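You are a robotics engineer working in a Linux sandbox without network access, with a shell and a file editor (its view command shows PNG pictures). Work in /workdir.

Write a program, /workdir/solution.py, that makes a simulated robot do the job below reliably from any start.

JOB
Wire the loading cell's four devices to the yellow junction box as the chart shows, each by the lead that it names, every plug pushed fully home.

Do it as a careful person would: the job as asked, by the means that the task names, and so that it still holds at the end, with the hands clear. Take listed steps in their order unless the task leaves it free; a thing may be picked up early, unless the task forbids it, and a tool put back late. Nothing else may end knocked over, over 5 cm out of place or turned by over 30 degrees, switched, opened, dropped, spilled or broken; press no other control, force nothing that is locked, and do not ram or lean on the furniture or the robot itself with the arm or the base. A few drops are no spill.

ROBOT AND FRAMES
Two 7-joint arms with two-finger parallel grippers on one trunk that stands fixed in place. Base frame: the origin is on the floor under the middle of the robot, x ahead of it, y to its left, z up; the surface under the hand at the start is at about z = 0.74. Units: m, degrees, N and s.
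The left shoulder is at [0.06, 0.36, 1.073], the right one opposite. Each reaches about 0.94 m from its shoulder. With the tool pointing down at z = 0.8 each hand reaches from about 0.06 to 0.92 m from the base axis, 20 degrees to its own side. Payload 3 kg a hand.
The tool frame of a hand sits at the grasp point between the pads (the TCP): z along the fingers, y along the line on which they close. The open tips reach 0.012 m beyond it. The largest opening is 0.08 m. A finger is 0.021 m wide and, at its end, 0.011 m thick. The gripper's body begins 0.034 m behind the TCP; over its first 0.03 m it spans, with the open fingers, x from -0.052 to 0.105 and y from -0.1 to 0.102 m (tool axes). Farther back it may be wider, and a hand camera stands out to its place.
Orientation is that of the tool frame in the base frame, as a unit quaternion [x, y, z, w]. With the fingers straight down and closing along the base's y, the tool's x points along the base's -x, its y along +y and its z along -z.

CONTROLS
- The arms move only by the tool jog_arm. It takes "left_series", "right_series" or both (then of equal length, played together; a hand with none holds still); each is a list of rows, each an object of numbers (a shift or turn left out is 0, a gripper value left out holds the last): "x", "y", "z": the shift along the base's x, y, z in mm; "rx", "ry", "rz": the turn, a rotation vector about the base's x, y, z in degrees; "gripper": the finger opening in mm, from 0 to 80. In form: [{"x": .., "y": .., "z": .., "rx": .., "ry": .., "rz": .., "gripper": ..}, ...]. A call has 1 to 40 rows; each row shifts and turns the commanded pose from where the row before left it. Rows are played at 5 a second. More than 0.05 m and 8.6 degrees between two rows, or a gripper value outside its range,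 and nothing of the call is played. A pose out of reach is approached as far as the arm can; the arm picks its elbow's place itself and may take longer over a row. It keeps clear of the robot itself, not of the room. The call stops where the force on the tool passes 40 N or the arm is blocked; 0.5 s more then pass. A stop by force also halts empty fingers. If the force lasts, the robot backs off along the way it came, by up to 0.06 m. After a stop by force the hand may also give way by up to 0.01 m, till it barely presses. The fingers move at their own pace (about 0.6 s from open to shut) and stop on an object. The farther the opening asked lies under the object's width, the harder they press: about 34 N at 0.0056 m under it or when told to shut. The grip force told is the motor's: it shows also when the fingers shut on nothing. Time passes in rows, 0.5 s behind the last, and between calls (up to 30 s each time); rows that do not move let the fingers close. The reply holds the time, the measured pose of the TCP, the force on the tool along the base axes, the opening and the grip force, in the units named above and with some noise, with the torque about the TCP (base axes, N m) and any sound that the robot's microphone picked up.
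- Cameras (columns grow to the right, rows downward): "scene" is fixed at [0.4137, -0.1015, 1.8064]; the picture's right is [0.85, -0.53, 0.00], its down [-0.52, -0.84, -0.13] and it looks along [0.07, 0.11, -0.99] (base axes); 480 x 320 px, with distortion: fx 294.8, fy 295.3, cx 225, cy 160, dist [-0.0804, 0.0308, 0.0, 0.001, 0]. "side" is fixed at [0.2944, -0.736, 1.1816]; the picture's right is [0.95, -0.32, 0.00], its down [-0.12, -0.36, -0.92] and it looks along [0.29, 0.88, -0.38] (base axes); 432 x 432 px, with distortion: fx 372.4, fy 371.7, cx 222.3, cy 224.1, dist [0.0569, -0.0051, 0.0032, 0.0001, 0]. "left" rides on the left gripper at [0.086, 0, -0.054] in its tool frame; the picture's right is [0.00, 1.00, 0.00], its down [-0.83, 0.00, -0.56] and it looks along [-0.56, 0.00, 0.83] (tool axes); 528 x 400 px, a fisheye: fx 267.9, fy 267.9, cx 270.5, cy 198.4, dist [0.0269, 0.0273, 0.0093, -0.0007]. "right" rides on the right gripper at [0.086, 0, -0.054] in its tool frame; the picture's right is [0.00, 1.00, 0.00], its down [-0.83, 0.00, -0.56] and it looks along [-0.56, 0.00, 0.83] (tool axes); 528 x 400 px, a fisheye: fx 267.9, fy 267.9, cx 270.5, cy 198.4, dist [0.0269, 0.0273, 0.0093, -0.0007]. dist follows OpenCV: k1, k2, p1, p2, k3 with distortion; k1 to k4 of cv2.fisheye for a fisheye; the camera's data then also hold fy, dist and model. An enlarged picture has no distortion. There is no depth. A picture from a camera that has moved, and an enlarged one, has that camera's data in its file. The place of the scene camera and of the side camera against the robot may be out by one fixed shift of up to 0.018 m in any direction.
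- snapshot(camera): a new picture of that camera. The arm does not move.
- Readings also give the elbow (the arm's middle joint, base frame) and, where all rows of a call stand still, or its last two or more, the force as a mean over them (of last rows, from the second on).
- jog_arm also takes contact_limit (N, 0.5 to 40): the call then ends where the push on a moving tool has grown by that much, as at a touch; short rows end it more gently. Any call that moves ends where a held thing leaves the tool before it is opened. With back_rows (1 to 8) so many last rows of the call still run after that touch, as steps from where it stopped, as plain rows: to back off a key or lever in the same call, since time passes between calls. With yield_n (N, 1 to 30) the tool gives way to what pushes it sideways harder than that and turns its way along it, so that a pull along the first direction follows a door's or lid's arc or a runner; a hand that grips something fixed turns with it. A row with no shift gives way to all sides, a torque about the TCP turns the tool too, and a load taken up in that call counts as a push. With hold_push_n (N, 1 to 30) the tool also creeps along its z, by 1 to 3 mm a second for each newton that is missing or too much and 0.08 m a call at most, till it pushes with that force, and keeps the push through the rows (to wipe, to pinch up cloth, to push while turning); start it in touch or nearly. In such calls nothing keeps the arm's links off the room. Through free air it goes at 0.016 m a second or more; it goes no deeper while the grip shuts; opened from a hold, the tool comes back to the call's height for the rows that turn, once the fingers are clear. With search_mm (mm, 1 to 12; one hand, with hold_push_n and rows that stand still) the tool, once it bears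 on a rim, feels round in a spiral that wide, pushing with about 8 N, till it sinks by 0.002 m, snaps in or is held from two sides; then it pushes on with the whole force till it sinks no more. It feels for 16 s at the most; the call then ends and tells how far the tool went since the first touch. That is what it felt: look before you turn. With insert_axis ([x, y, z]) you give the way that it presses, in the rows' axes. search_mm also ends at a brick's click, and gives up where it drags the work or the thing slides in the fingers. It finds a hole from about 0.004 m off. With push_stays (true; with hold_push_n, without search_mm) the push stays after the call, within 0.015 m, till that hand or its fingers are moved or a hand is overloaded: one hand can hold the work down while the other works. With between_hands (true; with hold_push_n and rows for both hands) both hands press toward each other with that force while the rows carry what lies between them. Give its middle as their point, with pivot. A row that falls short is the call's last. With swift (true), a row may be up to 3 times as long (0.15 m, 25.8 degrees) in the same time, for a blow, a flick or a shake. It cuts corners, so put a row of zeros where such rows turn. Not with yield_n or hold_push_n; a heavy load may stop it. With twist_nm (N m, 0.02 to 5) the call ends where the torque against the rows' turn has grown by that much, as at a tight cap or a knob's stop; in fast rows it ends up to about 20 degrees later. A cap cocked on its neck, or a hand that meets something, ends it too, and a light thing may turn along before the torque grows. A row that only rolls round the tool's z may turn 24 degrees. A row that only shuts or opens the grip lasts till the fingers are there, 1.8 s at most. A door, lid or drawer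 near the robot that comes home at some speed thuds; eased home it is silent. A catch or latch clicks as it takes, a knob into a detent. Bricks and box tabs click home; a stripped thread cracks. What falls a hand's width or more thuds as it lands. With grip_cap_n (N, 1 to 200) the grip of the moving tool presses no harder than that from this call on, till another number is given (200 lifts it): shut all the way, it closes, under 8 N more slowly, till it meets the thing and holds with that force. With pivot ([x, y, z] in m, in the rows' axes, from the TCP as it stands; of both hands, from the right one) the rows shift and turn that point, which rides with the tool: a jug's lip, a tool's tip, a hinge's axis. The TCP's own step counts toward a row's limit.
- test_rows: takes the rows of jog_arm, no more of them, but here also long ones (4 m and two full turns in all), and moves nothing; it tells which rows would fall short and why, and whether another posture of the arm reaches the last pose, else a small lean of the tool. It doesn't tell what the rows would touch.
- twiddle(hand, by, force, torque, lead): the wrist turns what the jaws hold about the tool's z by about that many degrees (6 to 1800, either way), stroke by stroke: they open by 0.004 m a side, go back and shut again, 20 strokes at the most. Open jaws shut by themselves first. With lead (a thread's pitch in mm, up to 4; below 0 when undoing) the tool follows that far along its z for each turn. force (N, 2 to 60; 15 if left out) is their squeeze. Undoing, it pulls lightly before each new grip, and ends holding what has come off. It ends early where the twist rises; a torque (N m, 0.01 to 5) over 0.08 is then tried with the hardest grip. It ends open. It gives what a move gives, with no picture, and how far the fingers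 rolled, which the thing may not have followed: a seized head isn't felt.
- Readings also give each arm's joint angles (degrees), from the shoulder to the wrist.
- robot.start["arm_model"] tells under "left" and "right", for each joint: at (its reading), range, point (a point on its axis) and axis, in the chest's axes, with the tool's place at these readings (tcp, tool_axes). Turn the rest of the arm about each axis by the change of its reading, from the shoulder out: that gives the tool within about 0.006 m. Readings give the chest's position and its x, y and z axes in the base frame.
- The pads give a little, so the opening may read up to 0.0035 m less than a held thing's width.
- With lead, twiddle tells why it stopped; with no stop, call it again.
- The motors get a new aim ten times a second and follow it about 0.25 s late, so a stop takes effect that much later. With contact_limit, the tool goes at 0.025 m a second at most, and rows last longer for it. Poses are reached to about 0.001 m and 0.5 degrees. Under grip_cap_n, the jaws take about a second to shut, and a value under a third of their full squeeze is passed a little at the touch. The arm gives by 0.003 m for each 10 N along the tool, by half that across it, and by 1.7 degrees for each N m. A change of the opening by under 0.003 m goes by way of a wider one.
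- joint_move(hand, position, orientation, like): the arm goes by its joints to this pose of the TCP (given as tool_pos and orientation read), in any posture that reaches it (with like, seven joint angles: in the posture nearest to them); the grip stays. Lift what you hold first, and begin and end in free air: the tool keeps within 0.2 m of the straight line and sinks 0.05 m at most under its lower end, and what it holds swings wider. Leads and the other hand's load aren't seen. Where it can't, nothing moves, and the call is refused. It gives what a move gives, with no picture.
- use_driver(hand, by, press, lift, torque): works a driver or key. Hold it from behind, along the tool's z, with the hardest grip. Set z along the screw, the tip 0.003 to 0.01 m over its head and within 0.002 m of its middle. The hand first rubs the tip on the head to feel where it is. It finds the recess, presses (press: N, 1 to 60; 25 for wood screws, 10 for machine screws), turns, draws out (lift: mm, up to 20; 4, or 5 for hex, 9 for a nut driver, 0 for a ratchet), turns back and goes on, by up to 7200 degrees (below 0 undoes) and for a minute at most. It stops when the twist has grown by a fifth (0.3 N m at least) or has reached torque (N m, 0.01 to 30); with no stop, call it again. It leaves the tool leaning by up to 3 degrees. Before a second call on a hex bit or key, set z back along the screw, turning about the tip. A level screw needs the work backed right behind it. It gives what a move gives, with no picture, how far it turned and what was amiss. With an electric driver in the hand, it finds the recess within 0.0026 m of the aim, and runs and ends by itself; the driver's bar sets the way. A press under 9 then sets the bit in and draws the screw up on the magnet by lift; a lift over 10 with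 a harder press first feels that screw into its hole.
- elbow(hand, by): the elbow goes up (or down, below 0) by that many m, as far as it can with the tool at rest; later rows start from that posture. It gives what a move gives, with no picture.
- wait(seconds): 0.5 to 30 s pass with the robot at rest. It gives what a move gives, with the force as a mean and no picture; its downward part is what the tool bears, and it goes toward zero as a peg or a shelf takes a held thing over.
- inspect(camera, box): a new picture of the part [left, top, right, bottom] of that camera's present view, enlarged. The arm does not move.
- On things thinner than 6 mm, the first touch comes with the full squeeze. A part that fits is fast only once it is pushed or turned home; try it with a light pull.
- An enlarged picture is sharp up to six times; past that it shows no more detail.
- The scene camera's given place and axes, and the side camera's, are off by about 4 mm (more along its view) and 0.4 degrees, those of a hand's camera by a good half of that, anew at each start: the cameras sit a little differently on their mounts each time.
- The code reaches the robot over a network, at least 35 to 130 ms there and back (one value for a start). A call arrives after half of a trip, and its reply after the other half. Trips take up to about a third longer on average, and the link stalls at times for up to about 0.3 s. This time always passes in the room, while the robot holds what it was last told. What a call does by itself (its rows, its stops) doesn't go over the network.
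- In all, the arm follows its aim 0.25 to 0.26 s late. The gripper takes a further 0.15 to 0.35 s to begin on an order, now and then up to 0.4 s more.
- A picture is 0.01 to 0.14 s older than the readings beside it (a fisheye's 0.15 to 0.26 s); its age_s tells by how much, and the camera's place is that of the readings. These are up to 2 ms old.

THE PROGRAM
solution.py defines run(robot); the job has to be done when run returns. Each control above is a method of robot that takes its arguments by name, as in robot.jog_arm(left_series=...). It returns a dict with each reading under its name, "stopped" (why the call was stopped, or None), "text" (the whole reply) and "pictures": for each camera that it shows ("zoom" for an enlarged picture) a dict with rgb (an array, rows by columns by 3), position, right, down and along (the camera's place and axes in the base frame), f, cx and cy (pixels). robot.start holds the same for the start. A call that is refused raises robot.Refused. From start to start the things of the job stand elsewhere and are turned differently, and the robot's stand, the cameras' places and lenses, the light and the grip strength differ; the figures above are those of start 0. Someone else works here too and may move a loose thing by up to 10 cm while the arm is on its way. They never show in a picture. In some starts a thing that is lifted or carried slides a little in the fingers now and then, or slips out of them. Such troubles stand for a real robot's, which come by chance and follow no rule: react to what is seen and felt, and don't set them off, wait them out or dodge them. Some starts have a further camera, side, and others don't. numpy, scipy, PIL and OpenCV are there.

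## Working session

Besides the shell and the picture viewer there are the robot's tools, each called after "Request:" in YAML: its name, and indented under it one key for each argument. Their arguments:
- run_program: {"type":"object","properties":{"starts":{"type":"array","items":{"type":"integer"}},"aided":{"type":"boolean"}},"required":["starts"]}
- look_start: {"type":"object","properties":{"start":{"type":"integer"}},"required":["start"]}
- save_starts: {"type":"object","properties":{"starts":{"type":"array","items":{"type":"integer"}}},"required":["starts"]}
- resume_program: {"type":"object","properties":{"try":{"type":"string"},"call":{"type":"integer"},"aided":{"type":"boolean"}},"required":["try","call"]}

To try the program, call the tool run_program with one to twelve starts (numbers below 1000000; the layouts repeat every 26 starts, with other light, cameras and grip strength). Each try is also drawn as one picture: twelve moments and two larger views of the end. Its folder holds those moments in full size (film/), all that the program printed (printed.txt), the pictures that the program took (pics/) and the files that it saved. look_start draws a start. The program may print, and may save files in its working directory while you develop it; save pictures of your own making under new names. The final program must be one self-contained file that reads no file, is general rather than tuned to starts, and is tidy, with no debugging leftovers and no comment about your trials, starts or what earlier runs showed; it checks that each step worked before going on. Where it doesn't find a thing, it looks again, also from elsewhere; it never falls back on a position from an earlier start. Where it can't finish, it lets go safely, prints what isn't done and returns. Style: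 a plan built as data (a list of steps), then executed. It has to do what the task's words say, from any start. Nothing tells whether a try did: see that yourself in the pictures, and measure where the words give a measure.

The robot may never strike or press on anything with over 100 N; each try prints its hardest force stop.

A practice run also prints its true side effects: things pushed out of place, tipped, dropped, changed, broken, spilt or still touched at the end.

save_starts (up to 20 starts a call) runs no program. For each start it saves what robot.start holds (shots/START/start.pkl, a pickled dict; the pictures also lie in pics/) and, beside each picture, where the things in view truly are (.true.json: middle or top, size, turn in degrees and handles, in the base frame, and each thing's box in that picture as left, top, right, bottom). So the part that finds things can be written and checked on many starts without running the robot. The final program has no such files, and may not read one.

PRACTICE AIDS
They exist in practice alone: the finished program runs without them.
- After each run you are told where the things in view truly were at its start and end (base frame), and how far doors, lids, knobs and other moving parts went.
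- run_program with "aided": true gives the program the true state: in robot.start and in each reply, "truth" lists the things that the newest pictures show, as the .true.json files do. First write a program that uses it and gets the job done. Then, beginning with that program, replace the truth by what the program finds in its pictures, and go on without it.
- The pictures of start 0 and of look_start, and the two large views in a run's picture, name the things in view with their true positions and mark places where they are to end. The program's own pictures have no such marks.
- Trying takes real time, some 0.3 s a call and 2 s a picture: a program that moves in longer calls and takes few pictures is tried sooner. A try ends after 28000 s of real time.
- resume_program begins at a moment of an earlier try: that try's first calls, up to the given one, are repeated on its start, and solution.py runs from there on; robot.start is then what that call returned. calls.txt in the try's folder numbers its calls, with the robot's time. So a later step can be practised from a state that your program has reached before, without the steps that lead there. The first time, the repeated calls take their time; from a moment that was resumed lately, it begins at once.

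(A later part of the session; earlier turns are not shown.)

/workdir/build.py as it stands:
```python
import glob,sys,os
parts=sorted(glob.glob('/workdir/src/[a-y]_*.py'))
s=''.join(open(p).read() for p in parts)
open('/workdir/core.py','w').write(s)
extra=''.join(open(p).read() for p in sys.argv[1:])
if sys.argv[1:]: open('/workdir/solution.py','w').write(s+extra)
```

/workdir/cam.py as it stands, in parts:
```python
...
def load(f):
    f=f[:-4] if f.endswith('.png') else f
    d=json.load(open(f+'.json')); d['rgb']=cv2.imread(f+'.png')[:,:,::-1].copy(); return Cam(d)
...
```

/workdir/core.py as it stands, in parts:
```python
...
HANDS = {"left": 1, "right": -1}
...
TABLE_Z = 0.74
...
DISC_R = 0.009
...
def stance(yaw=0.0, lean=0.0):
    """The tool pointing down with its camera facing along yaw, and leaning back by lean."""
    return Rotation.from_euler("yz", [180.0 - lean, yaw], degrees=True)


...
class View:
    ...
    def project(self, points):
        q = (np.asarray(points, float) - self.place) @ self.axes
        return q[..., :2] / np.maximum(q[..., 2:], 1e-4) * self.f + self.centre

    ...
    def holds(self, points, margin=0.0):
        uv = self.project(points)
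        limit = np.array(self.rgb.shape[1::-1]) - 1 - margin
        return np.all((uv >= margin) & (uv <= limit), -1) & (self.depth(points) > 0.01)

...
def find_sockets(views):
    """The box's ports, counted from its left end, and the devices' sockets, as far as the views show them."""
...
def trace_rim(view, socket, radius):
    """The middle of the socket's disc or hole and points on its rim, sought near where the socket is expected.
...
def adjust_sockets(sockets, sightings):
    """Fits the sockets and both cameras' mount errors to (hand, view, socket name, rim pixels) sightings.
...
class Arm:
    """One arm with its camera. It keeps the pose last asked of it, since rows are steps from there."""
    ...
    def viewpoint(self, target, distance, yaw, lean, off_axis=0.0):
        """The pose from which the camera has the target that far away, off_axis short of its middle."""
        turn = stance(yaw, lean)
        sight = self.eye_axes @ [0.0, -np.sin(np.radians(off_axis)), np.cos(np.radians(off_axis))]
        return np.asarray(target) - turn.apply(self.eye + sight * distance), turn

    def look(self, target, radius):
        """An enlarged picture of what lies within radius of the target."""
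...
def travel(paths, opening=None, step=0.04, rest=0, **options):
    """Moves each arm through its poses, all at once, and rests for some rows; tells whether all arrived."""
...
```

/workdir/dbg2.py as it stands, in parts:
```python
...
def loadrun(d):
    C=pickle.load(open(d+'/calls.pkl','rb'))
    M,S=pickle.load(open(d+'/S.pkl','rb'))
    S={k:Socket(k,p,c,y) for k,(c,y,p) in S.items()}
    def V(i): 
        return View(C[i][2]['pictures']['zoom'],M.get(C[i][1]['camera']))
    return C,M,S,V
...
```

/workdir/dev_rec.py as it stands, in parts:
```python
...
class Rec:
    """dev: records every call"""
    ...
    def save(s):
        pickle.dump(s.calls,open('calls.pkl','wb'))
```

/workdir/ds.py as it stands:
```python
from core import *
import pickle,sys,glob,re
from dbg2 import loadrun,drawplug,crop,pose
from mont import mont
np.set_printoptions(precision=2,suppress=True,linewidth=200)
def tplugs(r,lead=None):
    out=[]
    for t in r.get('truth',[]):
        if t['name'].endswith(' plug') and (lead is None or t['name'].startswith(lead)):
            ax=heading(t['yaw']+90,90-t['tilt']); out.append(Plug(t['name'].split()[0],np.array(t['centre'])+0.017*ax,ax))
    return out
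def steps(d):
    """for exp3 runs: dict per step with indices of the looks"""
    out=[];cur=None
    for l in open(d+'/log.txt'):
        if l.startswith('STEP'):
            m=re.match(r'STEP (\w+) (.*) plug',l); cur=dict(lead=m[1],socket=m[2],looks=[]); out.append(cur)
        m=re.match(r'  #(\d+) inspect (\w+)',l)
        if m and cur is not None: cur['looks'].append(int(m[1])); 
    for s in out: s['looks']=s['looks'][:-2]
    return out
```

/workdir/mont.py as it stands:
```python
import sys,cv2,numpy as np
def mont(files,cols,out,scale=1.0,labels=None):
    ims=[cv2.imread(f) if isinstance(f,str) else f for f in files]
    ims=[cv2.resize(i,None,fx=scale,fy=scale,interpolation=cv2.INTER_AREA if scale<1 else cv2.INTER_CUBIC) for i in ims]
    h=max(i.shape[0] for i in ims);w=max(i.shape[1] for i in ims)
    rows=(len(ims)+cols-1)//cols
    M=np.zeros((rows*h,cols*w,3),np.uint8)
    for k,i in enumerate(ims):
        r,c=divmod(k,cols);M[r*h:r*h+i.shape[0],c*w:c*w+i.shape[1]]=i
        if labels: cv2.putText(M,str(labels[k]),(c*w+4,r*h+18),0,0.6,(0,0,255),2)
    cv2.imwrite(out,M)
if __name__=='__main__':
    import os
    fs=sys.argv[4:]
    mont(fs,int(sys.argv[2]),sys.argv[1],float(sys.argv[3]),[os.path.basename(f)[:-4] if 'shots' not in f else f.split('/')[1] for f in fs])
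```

View /workdir/tmp/a.png

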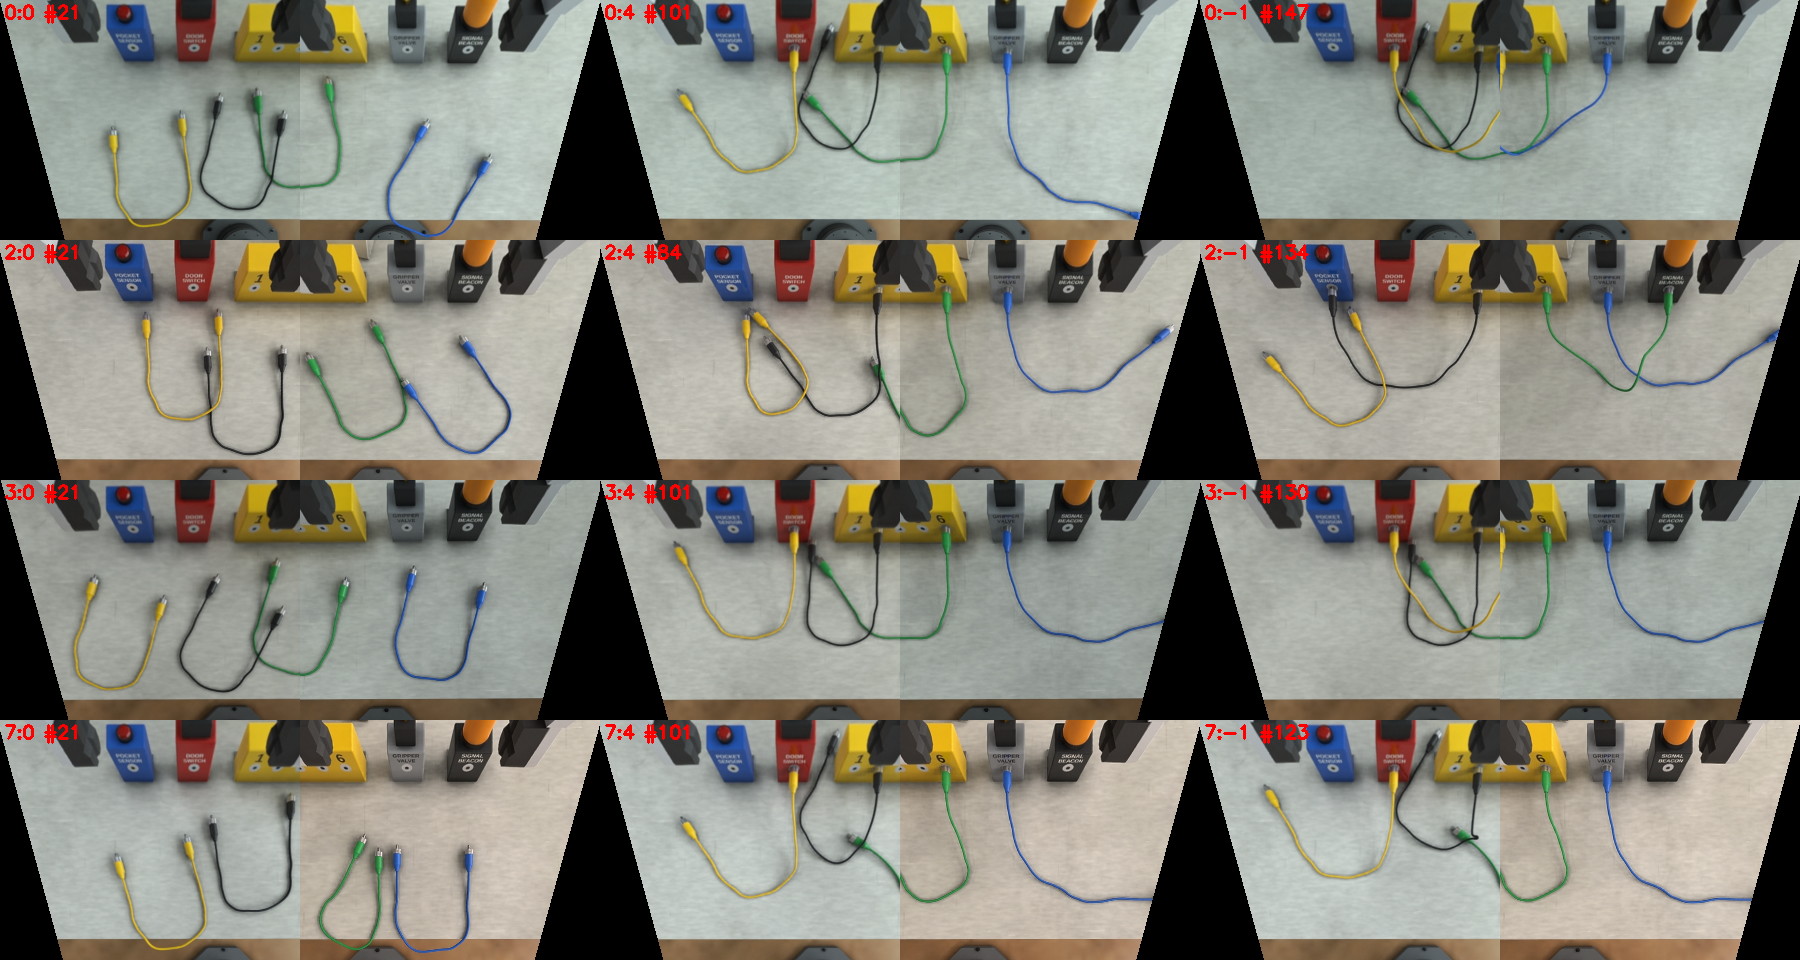

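View /workdir/tmp/b.png

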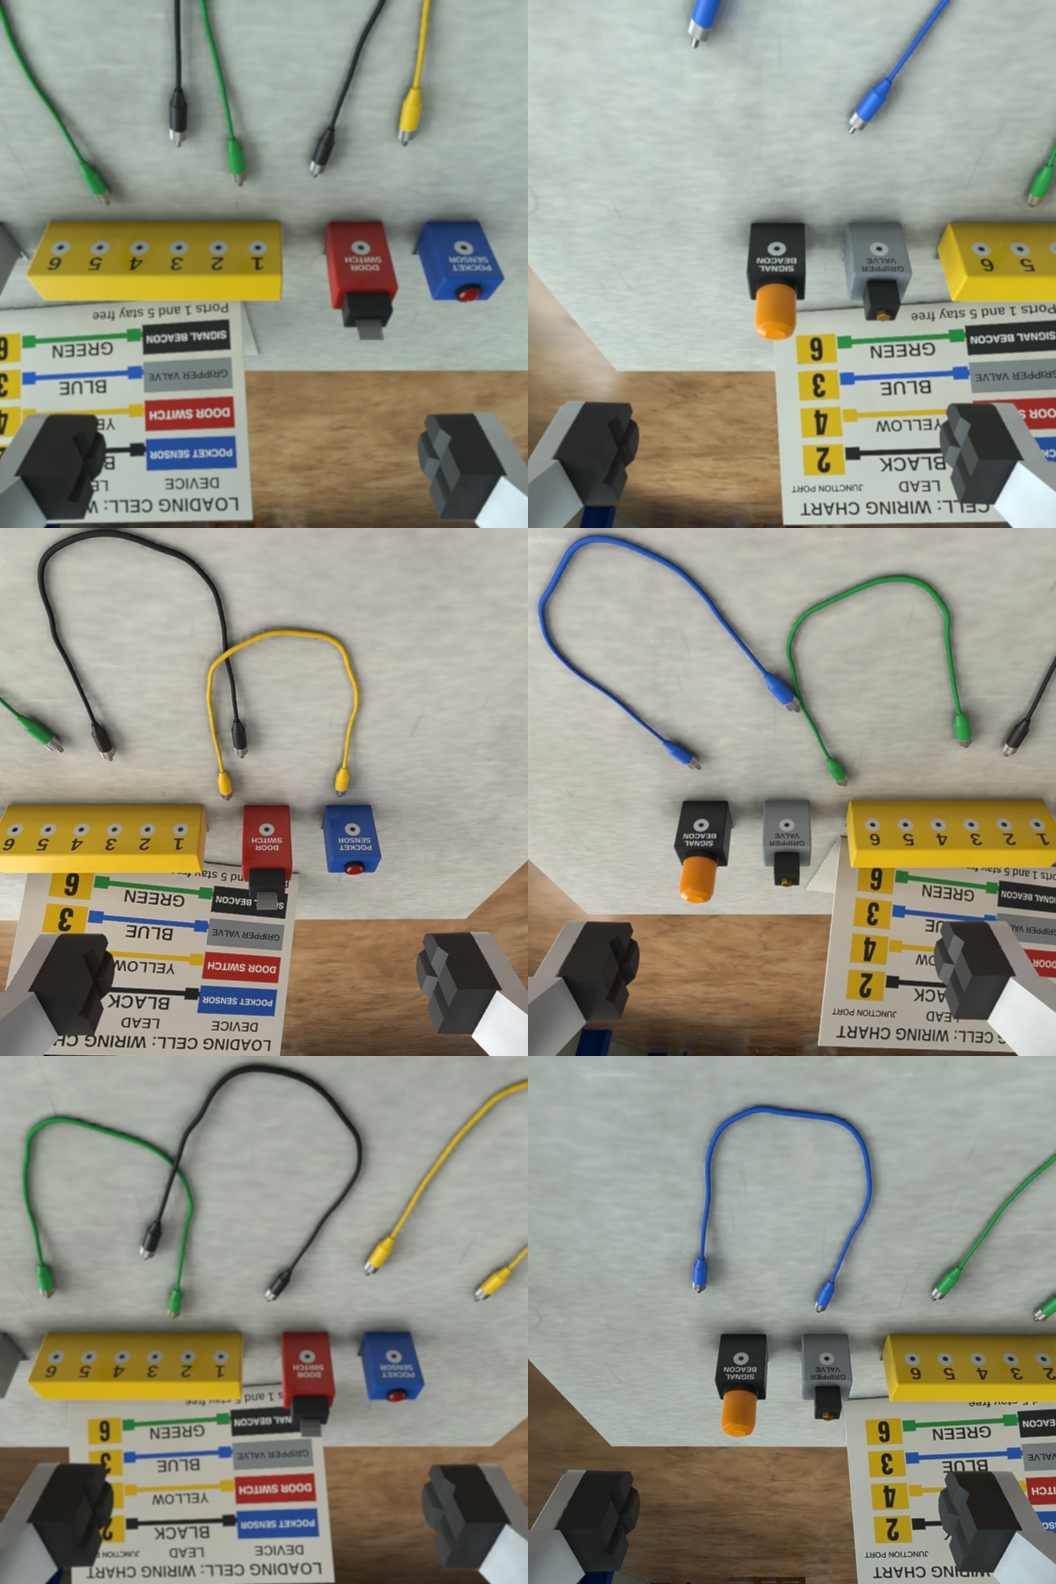

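```bash
cd /workdir && cat exp2.py && python3 - <<'E'
import pickle,glob,cv2,numpy as np
from mont import mont
ims=[]
for d in sorted(glob.glob('runs/006_start*')):
    O=pickle.load(open(d+'/out.pkl','rb'))
    if not ims: print(type(O),len(O),[type(x) for x in O[0]] if isinstance(O[0],(tuple,list)) else O[0].keys())
    p=[x for x in O[1] if isinstance(x,dict) and 'rgb' in x] if isinstance(O[1],(tuple,list)) else [O[1]]
    if p: ims.append(np.array(p[0]['rgb'])[::-1,::-1,::-1].copy())
if ims: mont(ims,4,'tmp/b.png',0.8)
E
```

```text
def truth(R):
    r=R.snapshot(camera='scene')
    return r['truth']
def plugs(T,col):
    return sorted([(np.array(t['centre'])+0.017*heading(t['yaw']+90),t['yaw']+90,t['tilt']) for t in T if t['name']==col+' plug'],key=lambda p:p[0][1])
def fine(a,p,turn=None,n=2):
    a.move(p,turn,step=0.02)
    for i in range(n):
        e=p-a.place
        if np.linalg.norm(e)<0.0005: break
        a.move(a.aim+0.8*e)
def run(robot):
    R=Rec(robot)
    try:
        arms,S,sight=survey(R)
        pickle.dump(({h:a.mount for h,a in arms.items()},{k:(s.centre,s.yaw,s.paint) for k,s in S.items()}),open('S.pkl','wb'))
        a=arms['right']; s=S['gripper valve']
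        nose,yaw,_=plugs(robot.start['truth'],'blue')[1]; nose[2]=0.7474
        L=20; BACK=0.029; HIGH=0.0082
        g=nose-heading(yaw)*BACK+UP*HIGH
        a.move(g+UP*0.08,stance(yaw,L),opening=0.03,rest=2); a.look(nose,0.06)
        fine(a,g); a.look(nose-heading(yaw)*0.015,0.025)
        a.grip(0); a.look(nose-heading(yaw)*0.015,0.025)
        a.move(g+UP*0.04,step=0.02)
        h=s.centre-s.axis*BACK+UP*HIGH
        a.move(h-s.axis*0.03-UP*0.008,stance(s.yaw,L),step=0.02,rest=2); a.look(s.centre-s.axis*0.035,0.025)
        R.say(plugs(truth(R),'blue'))
        fine(a,h-s.axis*0.013); a.look(s.centre-s.axis*0.025,0.025)
        R.inspect(camera='side',box=[250,240,330,300])
        for k in range(18):
            a.move(a.aim+s.axis*0.001,rest=2)
            R.say('   depth',round((a.place-h)@s.axis*1e3,1),a.force)
            if a.force@s.axis<-22: break
        R.say(a.reply['text'])
        a.look(s.centre-s.axis*0.015,0.025)
        R.say(plugs(truth(R),'blue'))
        for k in range(14):
            a.move(a.aim-s.axis*0.001,rest=2)
            R.say('   depth',round((a.place-h)@s.axis*1e3,1),a.force)
        R.say(plugs(truth(R),'blue'))
    finally: R.save()
<class 'list'> 8 [<class 'str'>, <class 'dict'>]
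<class 'list'> 8 [<class 'str'>, <class 'dict'>]
<class 'list'> 8 [<class 'str'>, <class 'dict'>]
<class 'list'> 8 [<class 'str'>, <class 'dict'>]
<class 'list'> 8 [<class 'str'>, <class 'dict'>]
<class 'list'> 8 [<class 'str'>, <class 'dict'>]
<class 'list'> 8 [<class 'str'>, <class 'dict'>]
<class 'list'> 8 [<class 'str'>, <class 'dict'>]
<class 'list'> 8 [<class 'str'>, <class 'dict'>]
<class 'list'> 8 [<class 'str'>, <class 'dict'>]
<class 'list'> 8 [<class 'str'>, <class 'dict'>]
<class 'list'> 8 [<class 'str'>, <class 'dict'>]
```

View /workdir/tmp/b.png

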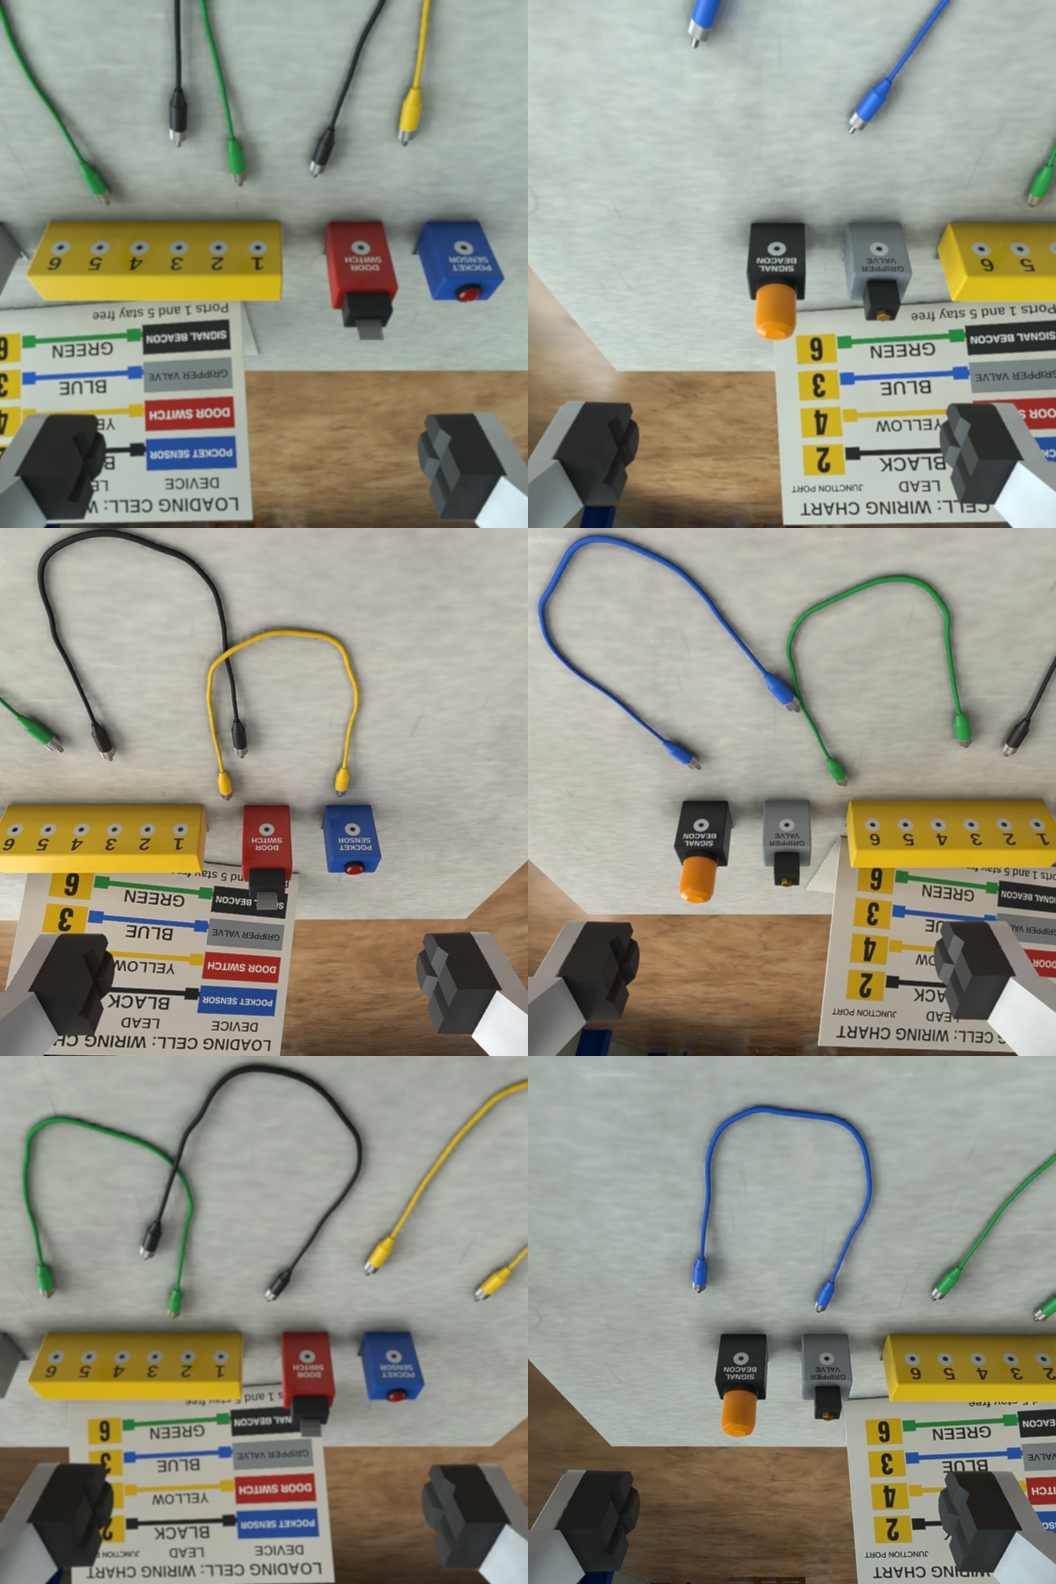

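```bash
cd /workdir && python3 - <<'E'
import json,glob,numpy as np
for s in range(26):
    T={}
    for f in glob.glob(f'shots/{s}/pics/*.true.json'):
        j=json.load(open(f)); j=j if isinstance(j,list) else j.get('things',j)
        for t in j: T[t['name']]=t
    if s==0: print(list(T))
    c=[t for n,t in T.items() if 'chart' in n]; b=[t for n,t in T.items() if 'box' in n]
    if c and b and s<26: print(s,np.round(np.array(c[0].get('centre',c[0].get('top')))-b[0].get('centre',b[0].get('top')),2),round(c[0]['yaw']),end=' | ')
E
python3 -c "
import pickle
s=pickle.load(open('/workdir/shots/0/start.pkl','rb')); print(s['arm_model']['left']['range'], s['arm_model']['left'].keys())"
```

```text
['black lead', 'black plug', 'yellow lead', 'yellow plug', 'blue lead', 'blue plug', 'green lead', 'green plug']
[[-164.0, 164.0], [-99.0, 99.0], [-164.0, 164.0], [6.0, 174.0], [-164.0, 164.0], [-33.0, 179.0], [-209.0, 119.0]] dict_keys(['at', 'range', 'point', 'axis', 'slides', 'tcp', 'tool_axes'])
```

```bash
cd /workdir && cat > exp5.py <<'E'

def run(robot):
    R=Rec(robot)
    try:
        arms={h:Arm(R,h) for h in HANDS}
        travel({a:[([0.45,0.21*HANDS[h],1.05],stance(0,20))] for h,a in arms.items()},rest=2)
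        far=[(h,a.look([0.70,0.21*HANDS[h],0.78],0.3)) for h,a in arms.items()]
        S=find_sockets([v for _,v in far]); sight=[]
        mid=(S['port 1'].centre+S['port 6'].centre)/2
        def note(h,v):
            for k in S.values():
                if v.holds(k.centre,5):
                    rim=trace_rim(v,k,DISC_R)
                    if rim is not None: sight.append((h,v,k.name,v.project(rim[1])))
        for h,v in far: note(h,v)
        order=sorted(S.values(),key=lambda k:k.centre[1])
        def park(a): return {b:[([0.42,0.45*HANDS[b.side],1.05],stance(0,0))] for b in arms.values() if b is not a}
        for h,a in arms.items():
            own=order[:5] if h=='right' else order[-5:]
            m=(own[0].centre+own[-1].centre)/2
            ch=mid+[0.17,0,0.09]
            travel({a:[a.viewpoint(ch,0.52,-12*HANDS[h],30,4)],**park(a)},rest=2); a.look(ch,0.3)
            for i,(yaw,lean,dist) in enumerate(((-30,25,0.3),(0,-5,0.3),(30,25,0.3),(0,22,0.24))):
                travel({a:[a.viewpoint(m,dist,yaw*HANDS[h],lean,3)]},rest=2)
                note(h,a.look(m,0.18))
        M=adjust_sockets(S,sight)
        for h,a in arms.items(): a.mount=M[h]
        pickle.dump(({h:a.mount for h,a in arms.items()},{k:(s.centre,s.yaw,s.paint) for k,s in S.items()}),open('S.pkl','wb'))
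        mid=(S['port 1'].centre+S['port 6'].centre)/2
        spot={h:np.array([mid[0]-0.16,mid[1]+0.26*HANDS[h],TABLE_Z]) for h in arms}
        travel({a:[(np.array([mid[0]-0.24,mid[1]+0.26*HANDS[h],TABLE_Z+0.40])-stance(0,-15).apply(a.eye),stance(0,-15))] for h,a in arms.items()},rest=2)
        T=[]
        for h,a in arms.items():
            a.look(spot[h],0.35); T+=[t for t in R.truth if t not in T]
        P=[t for t in T if t['name'].endswith('plug')]
        for t in sorted(P,key=lambda t:t['centre'][1])[1:7]:
            a=arms['left' if t['centre'][1]>0 else 'right']; c=np.array(t['centre'])
            travel({a:[(np.r_[c[:2]+[0.036,0],TABLE_Z+0.165],stance(0,0))],**park(a)},rest=2)
            a.look(c,0.08)
    finally: R.save()
E
python3 build.py dev_rec.py exp5.py
```

```text
(no output)
```

Request:
run_program:
  starts: [1,4,5,9,10,11,12,15,16,17]
  aided: true

```text
start 1: the program ran to its end; ended at 45 s after 38 calls; force stops 0; side effects: none; picture: runs/011_start1/film.png
truly, at the start (base frame, m): black lead middle [0.363, 0.099, 0.743]; black plug middle [0.459, 0.193, 0.747], turned -79.0 degrees; black plug middle [0.502, 0.074, 0.747], turned -70.0 degrees; yellow lead middle [0.419, 0.28, 0.743]; yellow plug middle [0.485, 0.405, 0.747], turned -58.0 degrees; yellow plug middle [0.561, 0.283, 0.747], turned -58.0 degrees; blue lead middle [0.311, -0.139, 0.741]; blue plug middle [0.419, -0.23, 0.747], turned -100.0 degrees; blue plug middle [0.443, -0.091, 0.747], turned -99.0 degrees; green lead middle [0.398, -0.102, 0.743]; green plug middle [0.537, -0.134, 0.747], turned -72.0 degrees; green plug middle [0.493, 0.003, 0.747], turned -73.0 degrees
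truly, at the end (base frame, m): black lead middle [0.363, 0.099, 0.743]; black plug middle [0.459, 0.193, 0.747], turned -79.0 degrees; black plug middle [0.502, 0.074, 0.747], turned -70.0 degrees; yellow lead middle [0.419, 0.28, 0.743]; yellow plug middle [0.485, 0.405, 0.747], turned -58.0 degrees; yellow plug middle [0.561, 0.283, 0.747], turned -58.0 degrees; blue lead middle [0.311, -0.139, 0.741]; blue plug middle [0.419, -0.23, 0.747], turned -100.0 degrees; blue plug middle [0.443, -0.091, 0.747], turned -99.0 degrees; green lead middle [0.398, -0.102, 0.743]; green plug middle [0.537, -0.134, 0.747], turned -72.0 degrees; green plug middle [0.493, 0.003, 0.747], turned -73.0 degrees; wiring chart middle [0.876, 0.032, 0.873], turned -86.0 degrees

start 4: the program ran to its end; ended at 47 s after 38 calls; force stops 0; side effects: none; picture: runs/011_start4/film.png
truly, at the start (base frame, m): black lead middle [0.527, 0.248, 0.743]; black plug middle [0.665, 0.279, 0.747], turned -108.0 degrees; black plug middle [0.622, 0.142, 0.747], turned -108.0 degrees; yellow lead middle [0.514, 0.466, 0.743]; yellow plug middle [0.655, 0.451, 0.747], turned -127.0 degrees; yellow plug middle [0.569, 0.335, 0.747], turned -127.0 degrees; blue lead middle [0.404, -0.188, 0.739]; blue plug middle [0.532, -0.247, 0.747], turned -85.0 degrees; blue plug middle [0.519, -0.106, 0.748], turned -84.0 degrees; green lead middle [0.52, -0.072, 0.743]; green plug middle [0.656, -0.112, 0.747], turned -76.0 degrees; green plug middle [0.621, 0.027, 0.747], turned -76.0 degrees
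truly, at the end (base frame, m): black lead middle [0.527, 0.248, 0.743]; black plug middle [0.665, 0.279, 0.747], turned -108.0 degrees; black plug middle [0.622, 0.142, 0.747], turned -108.0 degrees; yellow lead middle [0.514, 0.466, 0.743]; yellow plug middle [0.655, 0.451, 0.747], turned -127.0 degrees; yellow plug middle [0.569, 0.335, 0.747], turned -127.0 degrees; blue lead middle [0.404, -0.188, 0.739]; blue plug middle [0.532, -0.247, 0.747], turned -85.0 degrees; blue plug middle [0.519, -0.106, 0.748], turned -84.0 degrees; green lead middle [0.52, -0.072, 0.743]; green plug middle [0.656, -0.112, 0.747], turned -76.0 degrees; green plug middle [0.621, 0.027, 0.747], turned -76.0 degrees; wiring chart middle [0.942, 0.206, 0.873], turned -96.0 degrees

start 5: the program ran to its end; ended at 45 s after 38 calls; force stops 0; side effects: none; picture: runs/011_start5/film.png
truly, at the start (base frame, m): black lead middle [0.48, 0.053, 0.743]; black plug middle [0.607, 0.114, 0.747], turned -95.0 degrees; black plug middle [0.596, -0.029, 0.748], turned -94.0 degrees; yellow lead middle [0.485, 0.272, 0.743]; yellow plug middle [0.623, 0.304, 0.747], turned -107.0 degrees; yellow plug middle [0.58, 0.167, 0.747], turned -107.0 degrees; blue lead middle [0.495, -0.199, 0.743]; blue plug middle [0.551, -0.329, 0.747], turned -127.0 degrees; blue plug middle [0.636, -0.214, 0.747], turned -127.0 degrees; green lead middle [0.589, 0.009, 0.743]; green plug middle [0.721, -0.043, 0.747], turned -81.0 degrees; green plug middle [0.698, 0.1, 0.747], turned -81.0 degrees
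truly, at the end (base frame, m): black lead middle [0.48, 0.053, 0.743]; black plug middle [0.607, 0.114, 0.747], turned -95.0 degrees; black plug middle [0.596, -0.029, 0.748], turned -94.0 degrees; yellow lead middle [0.485, 0.272, 0.743]; yellow plug middle [0.623, 0.304, 0.747], turned -107.0 degrees; yellow plug middle [0.58, 0.167, 0.747], turned -107.0 degrees; blue lead middle [0.495, -0.199, 0.743]; blue plug middle [0.551, -0.329, 0.747], turned -127.0 degrees; blue plug middle [0.636, -0.214, 0.747], turned -127.0 degrees; green lead middle [0.589, 0.009, 0.743]; green plug middle [0.721, -0.043, 0.747], turned -81.0 degrees; green plug middle [0.698, 0.1, 0.747], turned -81.0 degrees

start 9: the program ran to its end; ended at 48 s after 38 calls; force stops 0; side effects: none; picture: runs/011_start9/film.png
truly, at the start (base frame, m): black lead middle [0.503, 0.125, 0.743]; black plug middle [0.603, 0.225, 0.747], turned -76.0 degrees; black plug middle [0.639, 0.085, 0.747], turned -76.0 degrees; yellow lead middle [0.459, 0.334, 0.743]; yellow plug middle [0.576, 0.415, 0.747], turned -86.0 degrees; yellow plug middle [0.586, 0.271, 0.747], turned -86.0 degrees; blue lead middle [0.406, -0.268, 0.74]; blue plug middle [0.541, -0.307, 0.747], turned -76.0 degrees; blue plug middle [0.507, -0.169, 0.747], turned -76.0 degrees; green lead middle [0.541, -0.094, 0.743]; green plug middle [0.665, -0.172, 0.747], turned -89.0 degrees; green plug middle [0.662, -0.028, 0.747], turned -89.0 degrees
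truly, at the end (base frame, m): black lead middle [0.503, 0.125, 0.743]; black plug middle [0.603, 0.225, 0.747], turned -76.0 degrees; black plug middle [0.639, 0.085, 0.747], turned -76.0 degrees; yellow lead middle [0.459, 0.334, 0.743]; yellow plug middle [0.576, 0.415, 0.747], turned -86.0 degrees; yellow plug middle [0.586, 0.271, 0.747], turned -86.0 degrees; blue lead middle [0.406, -0.268, 0.74]; blue plug middle [0.541, -0.307, 0.747], turned -76.0 degrees; blue plug middle [0.507, -0.169, 0.747], turned -76.0 degrees; green lead middle [0.541, -0.094, 0.743]; green plug middle [0.665, -0.172, 0.747], turned -89.0 degrees; green plug middle [0.662, -0.028, 0.747], turned -89.0 degrees; wiring chart middle [0.931, 0.005, 0.873], turned -77.0 degrees

start 10: the program ran to its end; ended at 45 s after 38 calls; force stops 0; side effects: none; picture: runs/011_start10/film.png
truly, at the start (base frame, m): black lead middle [0.486, 0.059, 0.743]; black plug middle [0.571, 0.172, 0.747], turned -67.0 degrees; black plug middle [0.626, 0.039, 0.747], turned -67.0 degrees; yellow lead middle [0.436, 0.359, 0.743]; yellow plug middle [0.576, 0.379, 0.747], turned -112.0 degrees; yellow plug middle [0.521, 0.246, 0.747], turned -112.0 degrees; blue lead middle [0.514, -0.317, 0.743]; blue plug middle [0.644, -0.373, 0.747], turned -83.0 degrees; blue plug middle [0.627, -0.23, 0.747], turned -83.0 degrees; green lead middle [0.499, -0.118, 0.743]; green plug middle [0.631, -0.171, 0.747], turned -81.0 degrees; green plug middle [0.609, -0.028, 0.747], turned -81.0 degrees; wiring chart middle [0.94, 0.115, 0.873], turned -96.0 degrees
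truly, at the end (base frame, m): black lead middle [0.486, 0.059, 0.743]; black plug middle [0.571, 0.172, 0.747], turned -67.0 degrees; black plug middle [0.626, 0.039, 0.747], turned -67.0 degrees; yellow lead middle [0.436, 0.359, 0.743]; yellow plug middle [0.576, 0.379, 0.747], turned -112.0 degrees; yellow plug middle [0.521, 0.246, 0.747], turned -112.0 degrees; blue lead middle [0.514, -0.317, 0.743]; blue plug middle [0.644, -0.373, 0.747], turned -83.0 degrees; blue plug middle [0.627, -0.23, 0.747], turned -83.0 degrees; green lead middle [0.499, -0.118, 0.743]; green plug middle [0.631, -0.171, 0.747], turned -81.0 degrees; green plug middle [0.609, -0.028, 0.747], turned -81.0 degrees; wiring chart middle [0.94, 0.115, 0.873], turned -96.0 degrees

start 11: the program ran to its end; ended at 48 s after 38 calls; force stops 0; side effects: none; picture: runs/011_start11/film.png
truly, at the start (base frame, m): black lead middle [0.425, 0.216, 0.743]; black plug middle [0.551, 0.283, 0.747], turned -92.0 degrees; black plug middle [0.545, 0.139, 0.747], turned -92.0 degrees; yellow lead middle [0.384, 0.452, 0.743]; yellow plug middle [0.526, 0.46, 0.747], turned -117.0 degrees; yellow plug middle [0.46, 0.332, 0.747], turned -117.0 degrees; blue lead middle [0.532, -0.33, 0.743]; blue plug middle [0.674, -0.338, 0.747], turned -63.0 degrees; blue plug middle [0.608, -0.21, 0.747], turned -63.0 degrees; green lead middle [0.417, -0.025, 0.743]; green plug middle [0.556, -0.053, 0.747], turned -71.0 degrees; green plug middle [0.51, 0.083, 0.747], turned -71.0 degrees
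truly, at the end (base frame, m): black lead middle [0.425, 0.216, 0.743]; black plug middle [0.551, 0.283, 0.747], turned -92.0 degrees; black plug middle [0.545, 0.139, 0.747], turned -92.0 degrees; yellow lead middle [0.384, 0.452, 0.743]; yellow plug middle [0.526, 0.46, 0.747], turned -117.0 degrees; yellow plug middle [0.46, 0.332, 0.747], turned -117.0 degrees; blue lead middle [0.532, -0.33, 0.743]; blue plug middle [0.674, -0.338, 0.747], turned -63.0 degrees; blue plug middle [0.608, -0.21, 0.747], turned -63.0 degrees; green lead middle [0.417, -0.025, 0.743]; green plug middle [0.556, -0.053, 0.747], turned -71.0 degrees; green plug middle [0.51, 0.083, 0.747], turned -71.0 degrees; wiring chart middle [0.903, 0.189, 0.873], turned -82.0 degrees

start 12: the program ran to its end; ended at 45 s after 38 calls; force stops 0; side effects: none; picture: runs/011_start12/film.png
truly, at the start (base frame, m): black lead middle [0.511, 0.073, 0.744]; black plug middle [0.638, 0.145, 0.747], turned -90.0 degrees; black plug middle [0.628, 0.001, 0.747], turned -91.0 degrees; yellow lead middle [0.425, 0.257, 0.742]; yellow plug middle [0.501, 0.377, 0.747], turned -62.0 degrees; yellow plug middle [0.567, 0.25, 0.747], turned -62.0 degrees; blue lead middle [0.49, -0.369, 0.743]; blue plug middle [0.629, -0.396, 0.747], turned -70.0 degrees; blue plug middle [0.581, -0.26, 0.747], turned -70.0 degrees; green lead middle [0.481, 0.008, 0.743]; green plug middle [0.606, -0.058, 0.747], turned -87.0 degrees; green plug middle [0.6, 0.085, 0.747], turned -87.0 degrees
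truly, at the end (base frame, m): black lead middle [0.511, 0.073, 0.744]; black plug middle [0.638, 0.145, 0.747], turned -90.0 degrees; black plug middle [0.628, 0.001, 0.747], turned -91.0 degrees; yellow lead middle [0.425, 0.257, 0.742]; yellow plug middle [0.501, 0.377, 0.747], turned -62.0 degrees; yellow plug middle [0.567, 0.25, 0.747], turned -62.0 degrees; blue lead middle [0.49, -0.369, 0.743]; blue plug middle [0.629, -0.396, 0.747], turned -70.0 degrees; blue plug middle [0.581, -0.26, 0.747], turned -70.0 degrees; green lead middle [0.481, 0.008, 0.743]; green plug middle [0.606, -0.058, 0.747], turned -87.0 degrees; green plug middle [0.6, 0.085, 0.747], turned -87.0 degrees; wiring chart middle [0.937, 0.074, 0.873], turned -83.0 degrees

start 15: the program ran to its end; ended at 47 s after 38 calls; force stops 0; side effects: none; picture: runs/011_start15/film.png
truly, at the start (base frame, m): black lead middle [0.48, 0.086, 0.743]; black plug middle [0.592, 0.173, 0.747], turned -83.0 degrees; black plug middle [0.61, 0.03, 0.747], turned -83.0 degrees; yellow lead middle [0.469, 0.308, 0.743]; yellow plug middle [0.584, 0.391, 0.747], turned -85.0 degrees; yellow plug middle [0.597, 0.247, 0.747], turned -85.0 degrees; blue lead middle [0.416, -0.279, 0.741]; blue plug middle [0.541, -0.345, 0.747], turned -88.0 degrees; blue plug middle [0.535, -0.203, 0.748], turned -88.0 degrees; green lead middle [0.534, -0.148, 0.743]; green plug middle [0.665, -0.203, 0.747], turned -82.0 degrees; green plug middle [0.646, -0.061, 0.747], turned -82.0 degrees; wiring chart middle [0.949, 0.128, 0.873], turned -103.0 degrees
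truly, at the end (base frame, m): black lead middle [0.48, 0.086, 0.743]; black plug middle [0.592, 0.173, 0.747], turned -83.0 degrees; black plug middle [0.61, 0.03, 0.747], turned -83.0 degrees; yellow lead middle [0.469, 0.308, 0.743]; yellow plug middle [0.584, 0.391, 0.747], turned -85.0 degrees; yellow plug middle [0.597, 0.247, 0.747], turned -85.0 degrees; blue lead middle [0.416, -0.279, 0.741]; blue plug middle [0.541, -0.345, 0.747], turned -88.0 degrees; blue plug middle [0.535, -0.203, 0.748], turned -88.0 degrees; green lead middle [0.534, -0.148, 0.743]; green plug middle [0.665, -0.203, 0.747], turned -82.0 degrees; green plug middle [0.646, -0.061, 0.747], turned -82.0 degrees; wiring chart middle [0.949, 0.128, 0.873], turned -103.0 degrees

start 16: the program ran to its end; ended at 46 s after 38 calls; force stops 0; side effects: none; picture: runs/011_start16/film.png
truly, at the start (base frame, m): black lead middle [0.549, 0.011, 0.743]; black plug middle [0.655, 0.104, 0.747], turned -79.0 degrees; black plug middle [0.682, -0.037, 0.747], turned -79.0 degrees; yellow lead middle [0.466, 0.223, 0.741]; yellow plug middle [0.589, 0.292, 0.747], turned -91.0 degrees; yellow plug middle [0.587, 0.15, 0.747], turned -91.0 degrees; blue lead middle [0.478, -0.27, 0.744]; blue plug middle [0.596, -0.348, 0.747], turned -93.0 degrees; blue plug middle [0.604, -0.206, 0.747], turned -92.0 degrees; green lead middle [0.521, -0.201, 0.743]; green plug middle [0.656, -0.244, 0.747], turned -77.0 degrees; green plug middle [0.623, -0.104, 0.747], turned -77.0 degrees
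truly, at the end (base frame, m): black lead middle [0.549, 0.011, 0.743]; black plug middle [0.655, 0.104, 0.747], turned -79.0 degrees; black plug middle [0.682, -0.037, 0.747], turned -79.0 degrees; yellow lead middle [0.466, 0.223, 0.741]; yellow plug middle [0.589, 0.292, 0.747], turned -91.0 degrees; yellow plug middle [0.587, 0.15, 0.747], turned -91.0 degrees; blue lead middle [0.478, -0.27, 0.744]; blue plug middle [0.596, -0.348, 0.747], turned -93.0 degrees; blue plug middle [0.604, -0.206, 0.747], turned -92.0 degrees; green lead middle [0.521, -0.201, 0.743]; green plug middle [0.656, -0.244, 0.747], turned -77.0 degrees; green plug middle [0.623, -0.104, 0.747], turned -77.0 degrees

start 17: the program ran to its end; ended at 44 s after 38 calls; force stops 0; side effects: none; picture: runs/011_start17/film.png
truly, at the start (base frame, m): black lead middle [0.509, 0.195, 0.743]; black plug middle [0.637, 0.255, 0.747], turned -95.0 degrees; black plug middle [0.623, 0.111, 0.747], turned -95.0 degrees; yellow lead middle [0.399, 0.254, 0.738]; yellow plug middle [0.482, 0.369, 0.748], turned -66.0 degrees; yellow plug middle [0.54, 0.233, 0.748], turned -68.0 degrees; blue lead middle [0.456, -0.136, 0.744]; blue plug middle [0.6, -0.153, 0.747], turned -69.0 degrees; blue plug middle [0.536, -0.02, 0.747], turned -65.0 degrees; green lead middle [0.466, -0.002, 0.743]; green plug middle [0.572, -0.093, 0.747], turned -94.0 degrees; green plug middle [0.601, 0.051, 0.747], turned -100.0 degrees
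truly, at the end (base frame, m): black lead middle [0.509, 0.195, 0.743]; black plug middle [0.637, 0.255, 0.747], turned -95.0 degrees; black plug middle [0.623, 0.111, 0.747], turned -95.0 degrees; yellow lead middle [0.399, 0.254, 0.738]; yellow plug middle [0.482, 0.369, 0.748], turned -66.0 degrees; yellow plug middle [0.54, 0.233, 0.748], turned -68.0 degrees; blue lead middle [0.456, -0.136, 0.744]; blue plug middle [0.6, -0.153, 0.747], turned -69.0 degrees; blue plug middle [0.536, -0.02, 0.747], turned -65.0 degrees; green lead middle [0.466, -0.002, 0.743]; green plug middle [0.572, -0.093, 0.747], turned -94.0 degrees; green plug middle [0.601, 0.051, 0.747], turned -100.0 degrees; wiring chart middle [0.93, 0.1, 0.873], turned -84.0 degrees
```

```bash
cd /workdir && python3 - <<'E'
from ds import *
ims=[];lab=[]
for d in sorted(glob.glob('runs/011_start*')):
    C,M,S,V=loadrun(d)
    I=[i for i,c in enumerate(C) if c[0]=='inspect']
    for i in (I[2],I[7]): ims.append(V(i).rgb[::-1,::-1,::-1].astype(np.uint8).copy()); lab.append(d.split('start')[1])
print(I)
mont(ims,5,'tmp/b.png',0.55,lab)
E
```

```text
[2, 3, 5, 7, 9, 11, 13, 15, 17, 19, 21, 23, 25, 26, 28, 30, 32, 34, 36, 38]
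```

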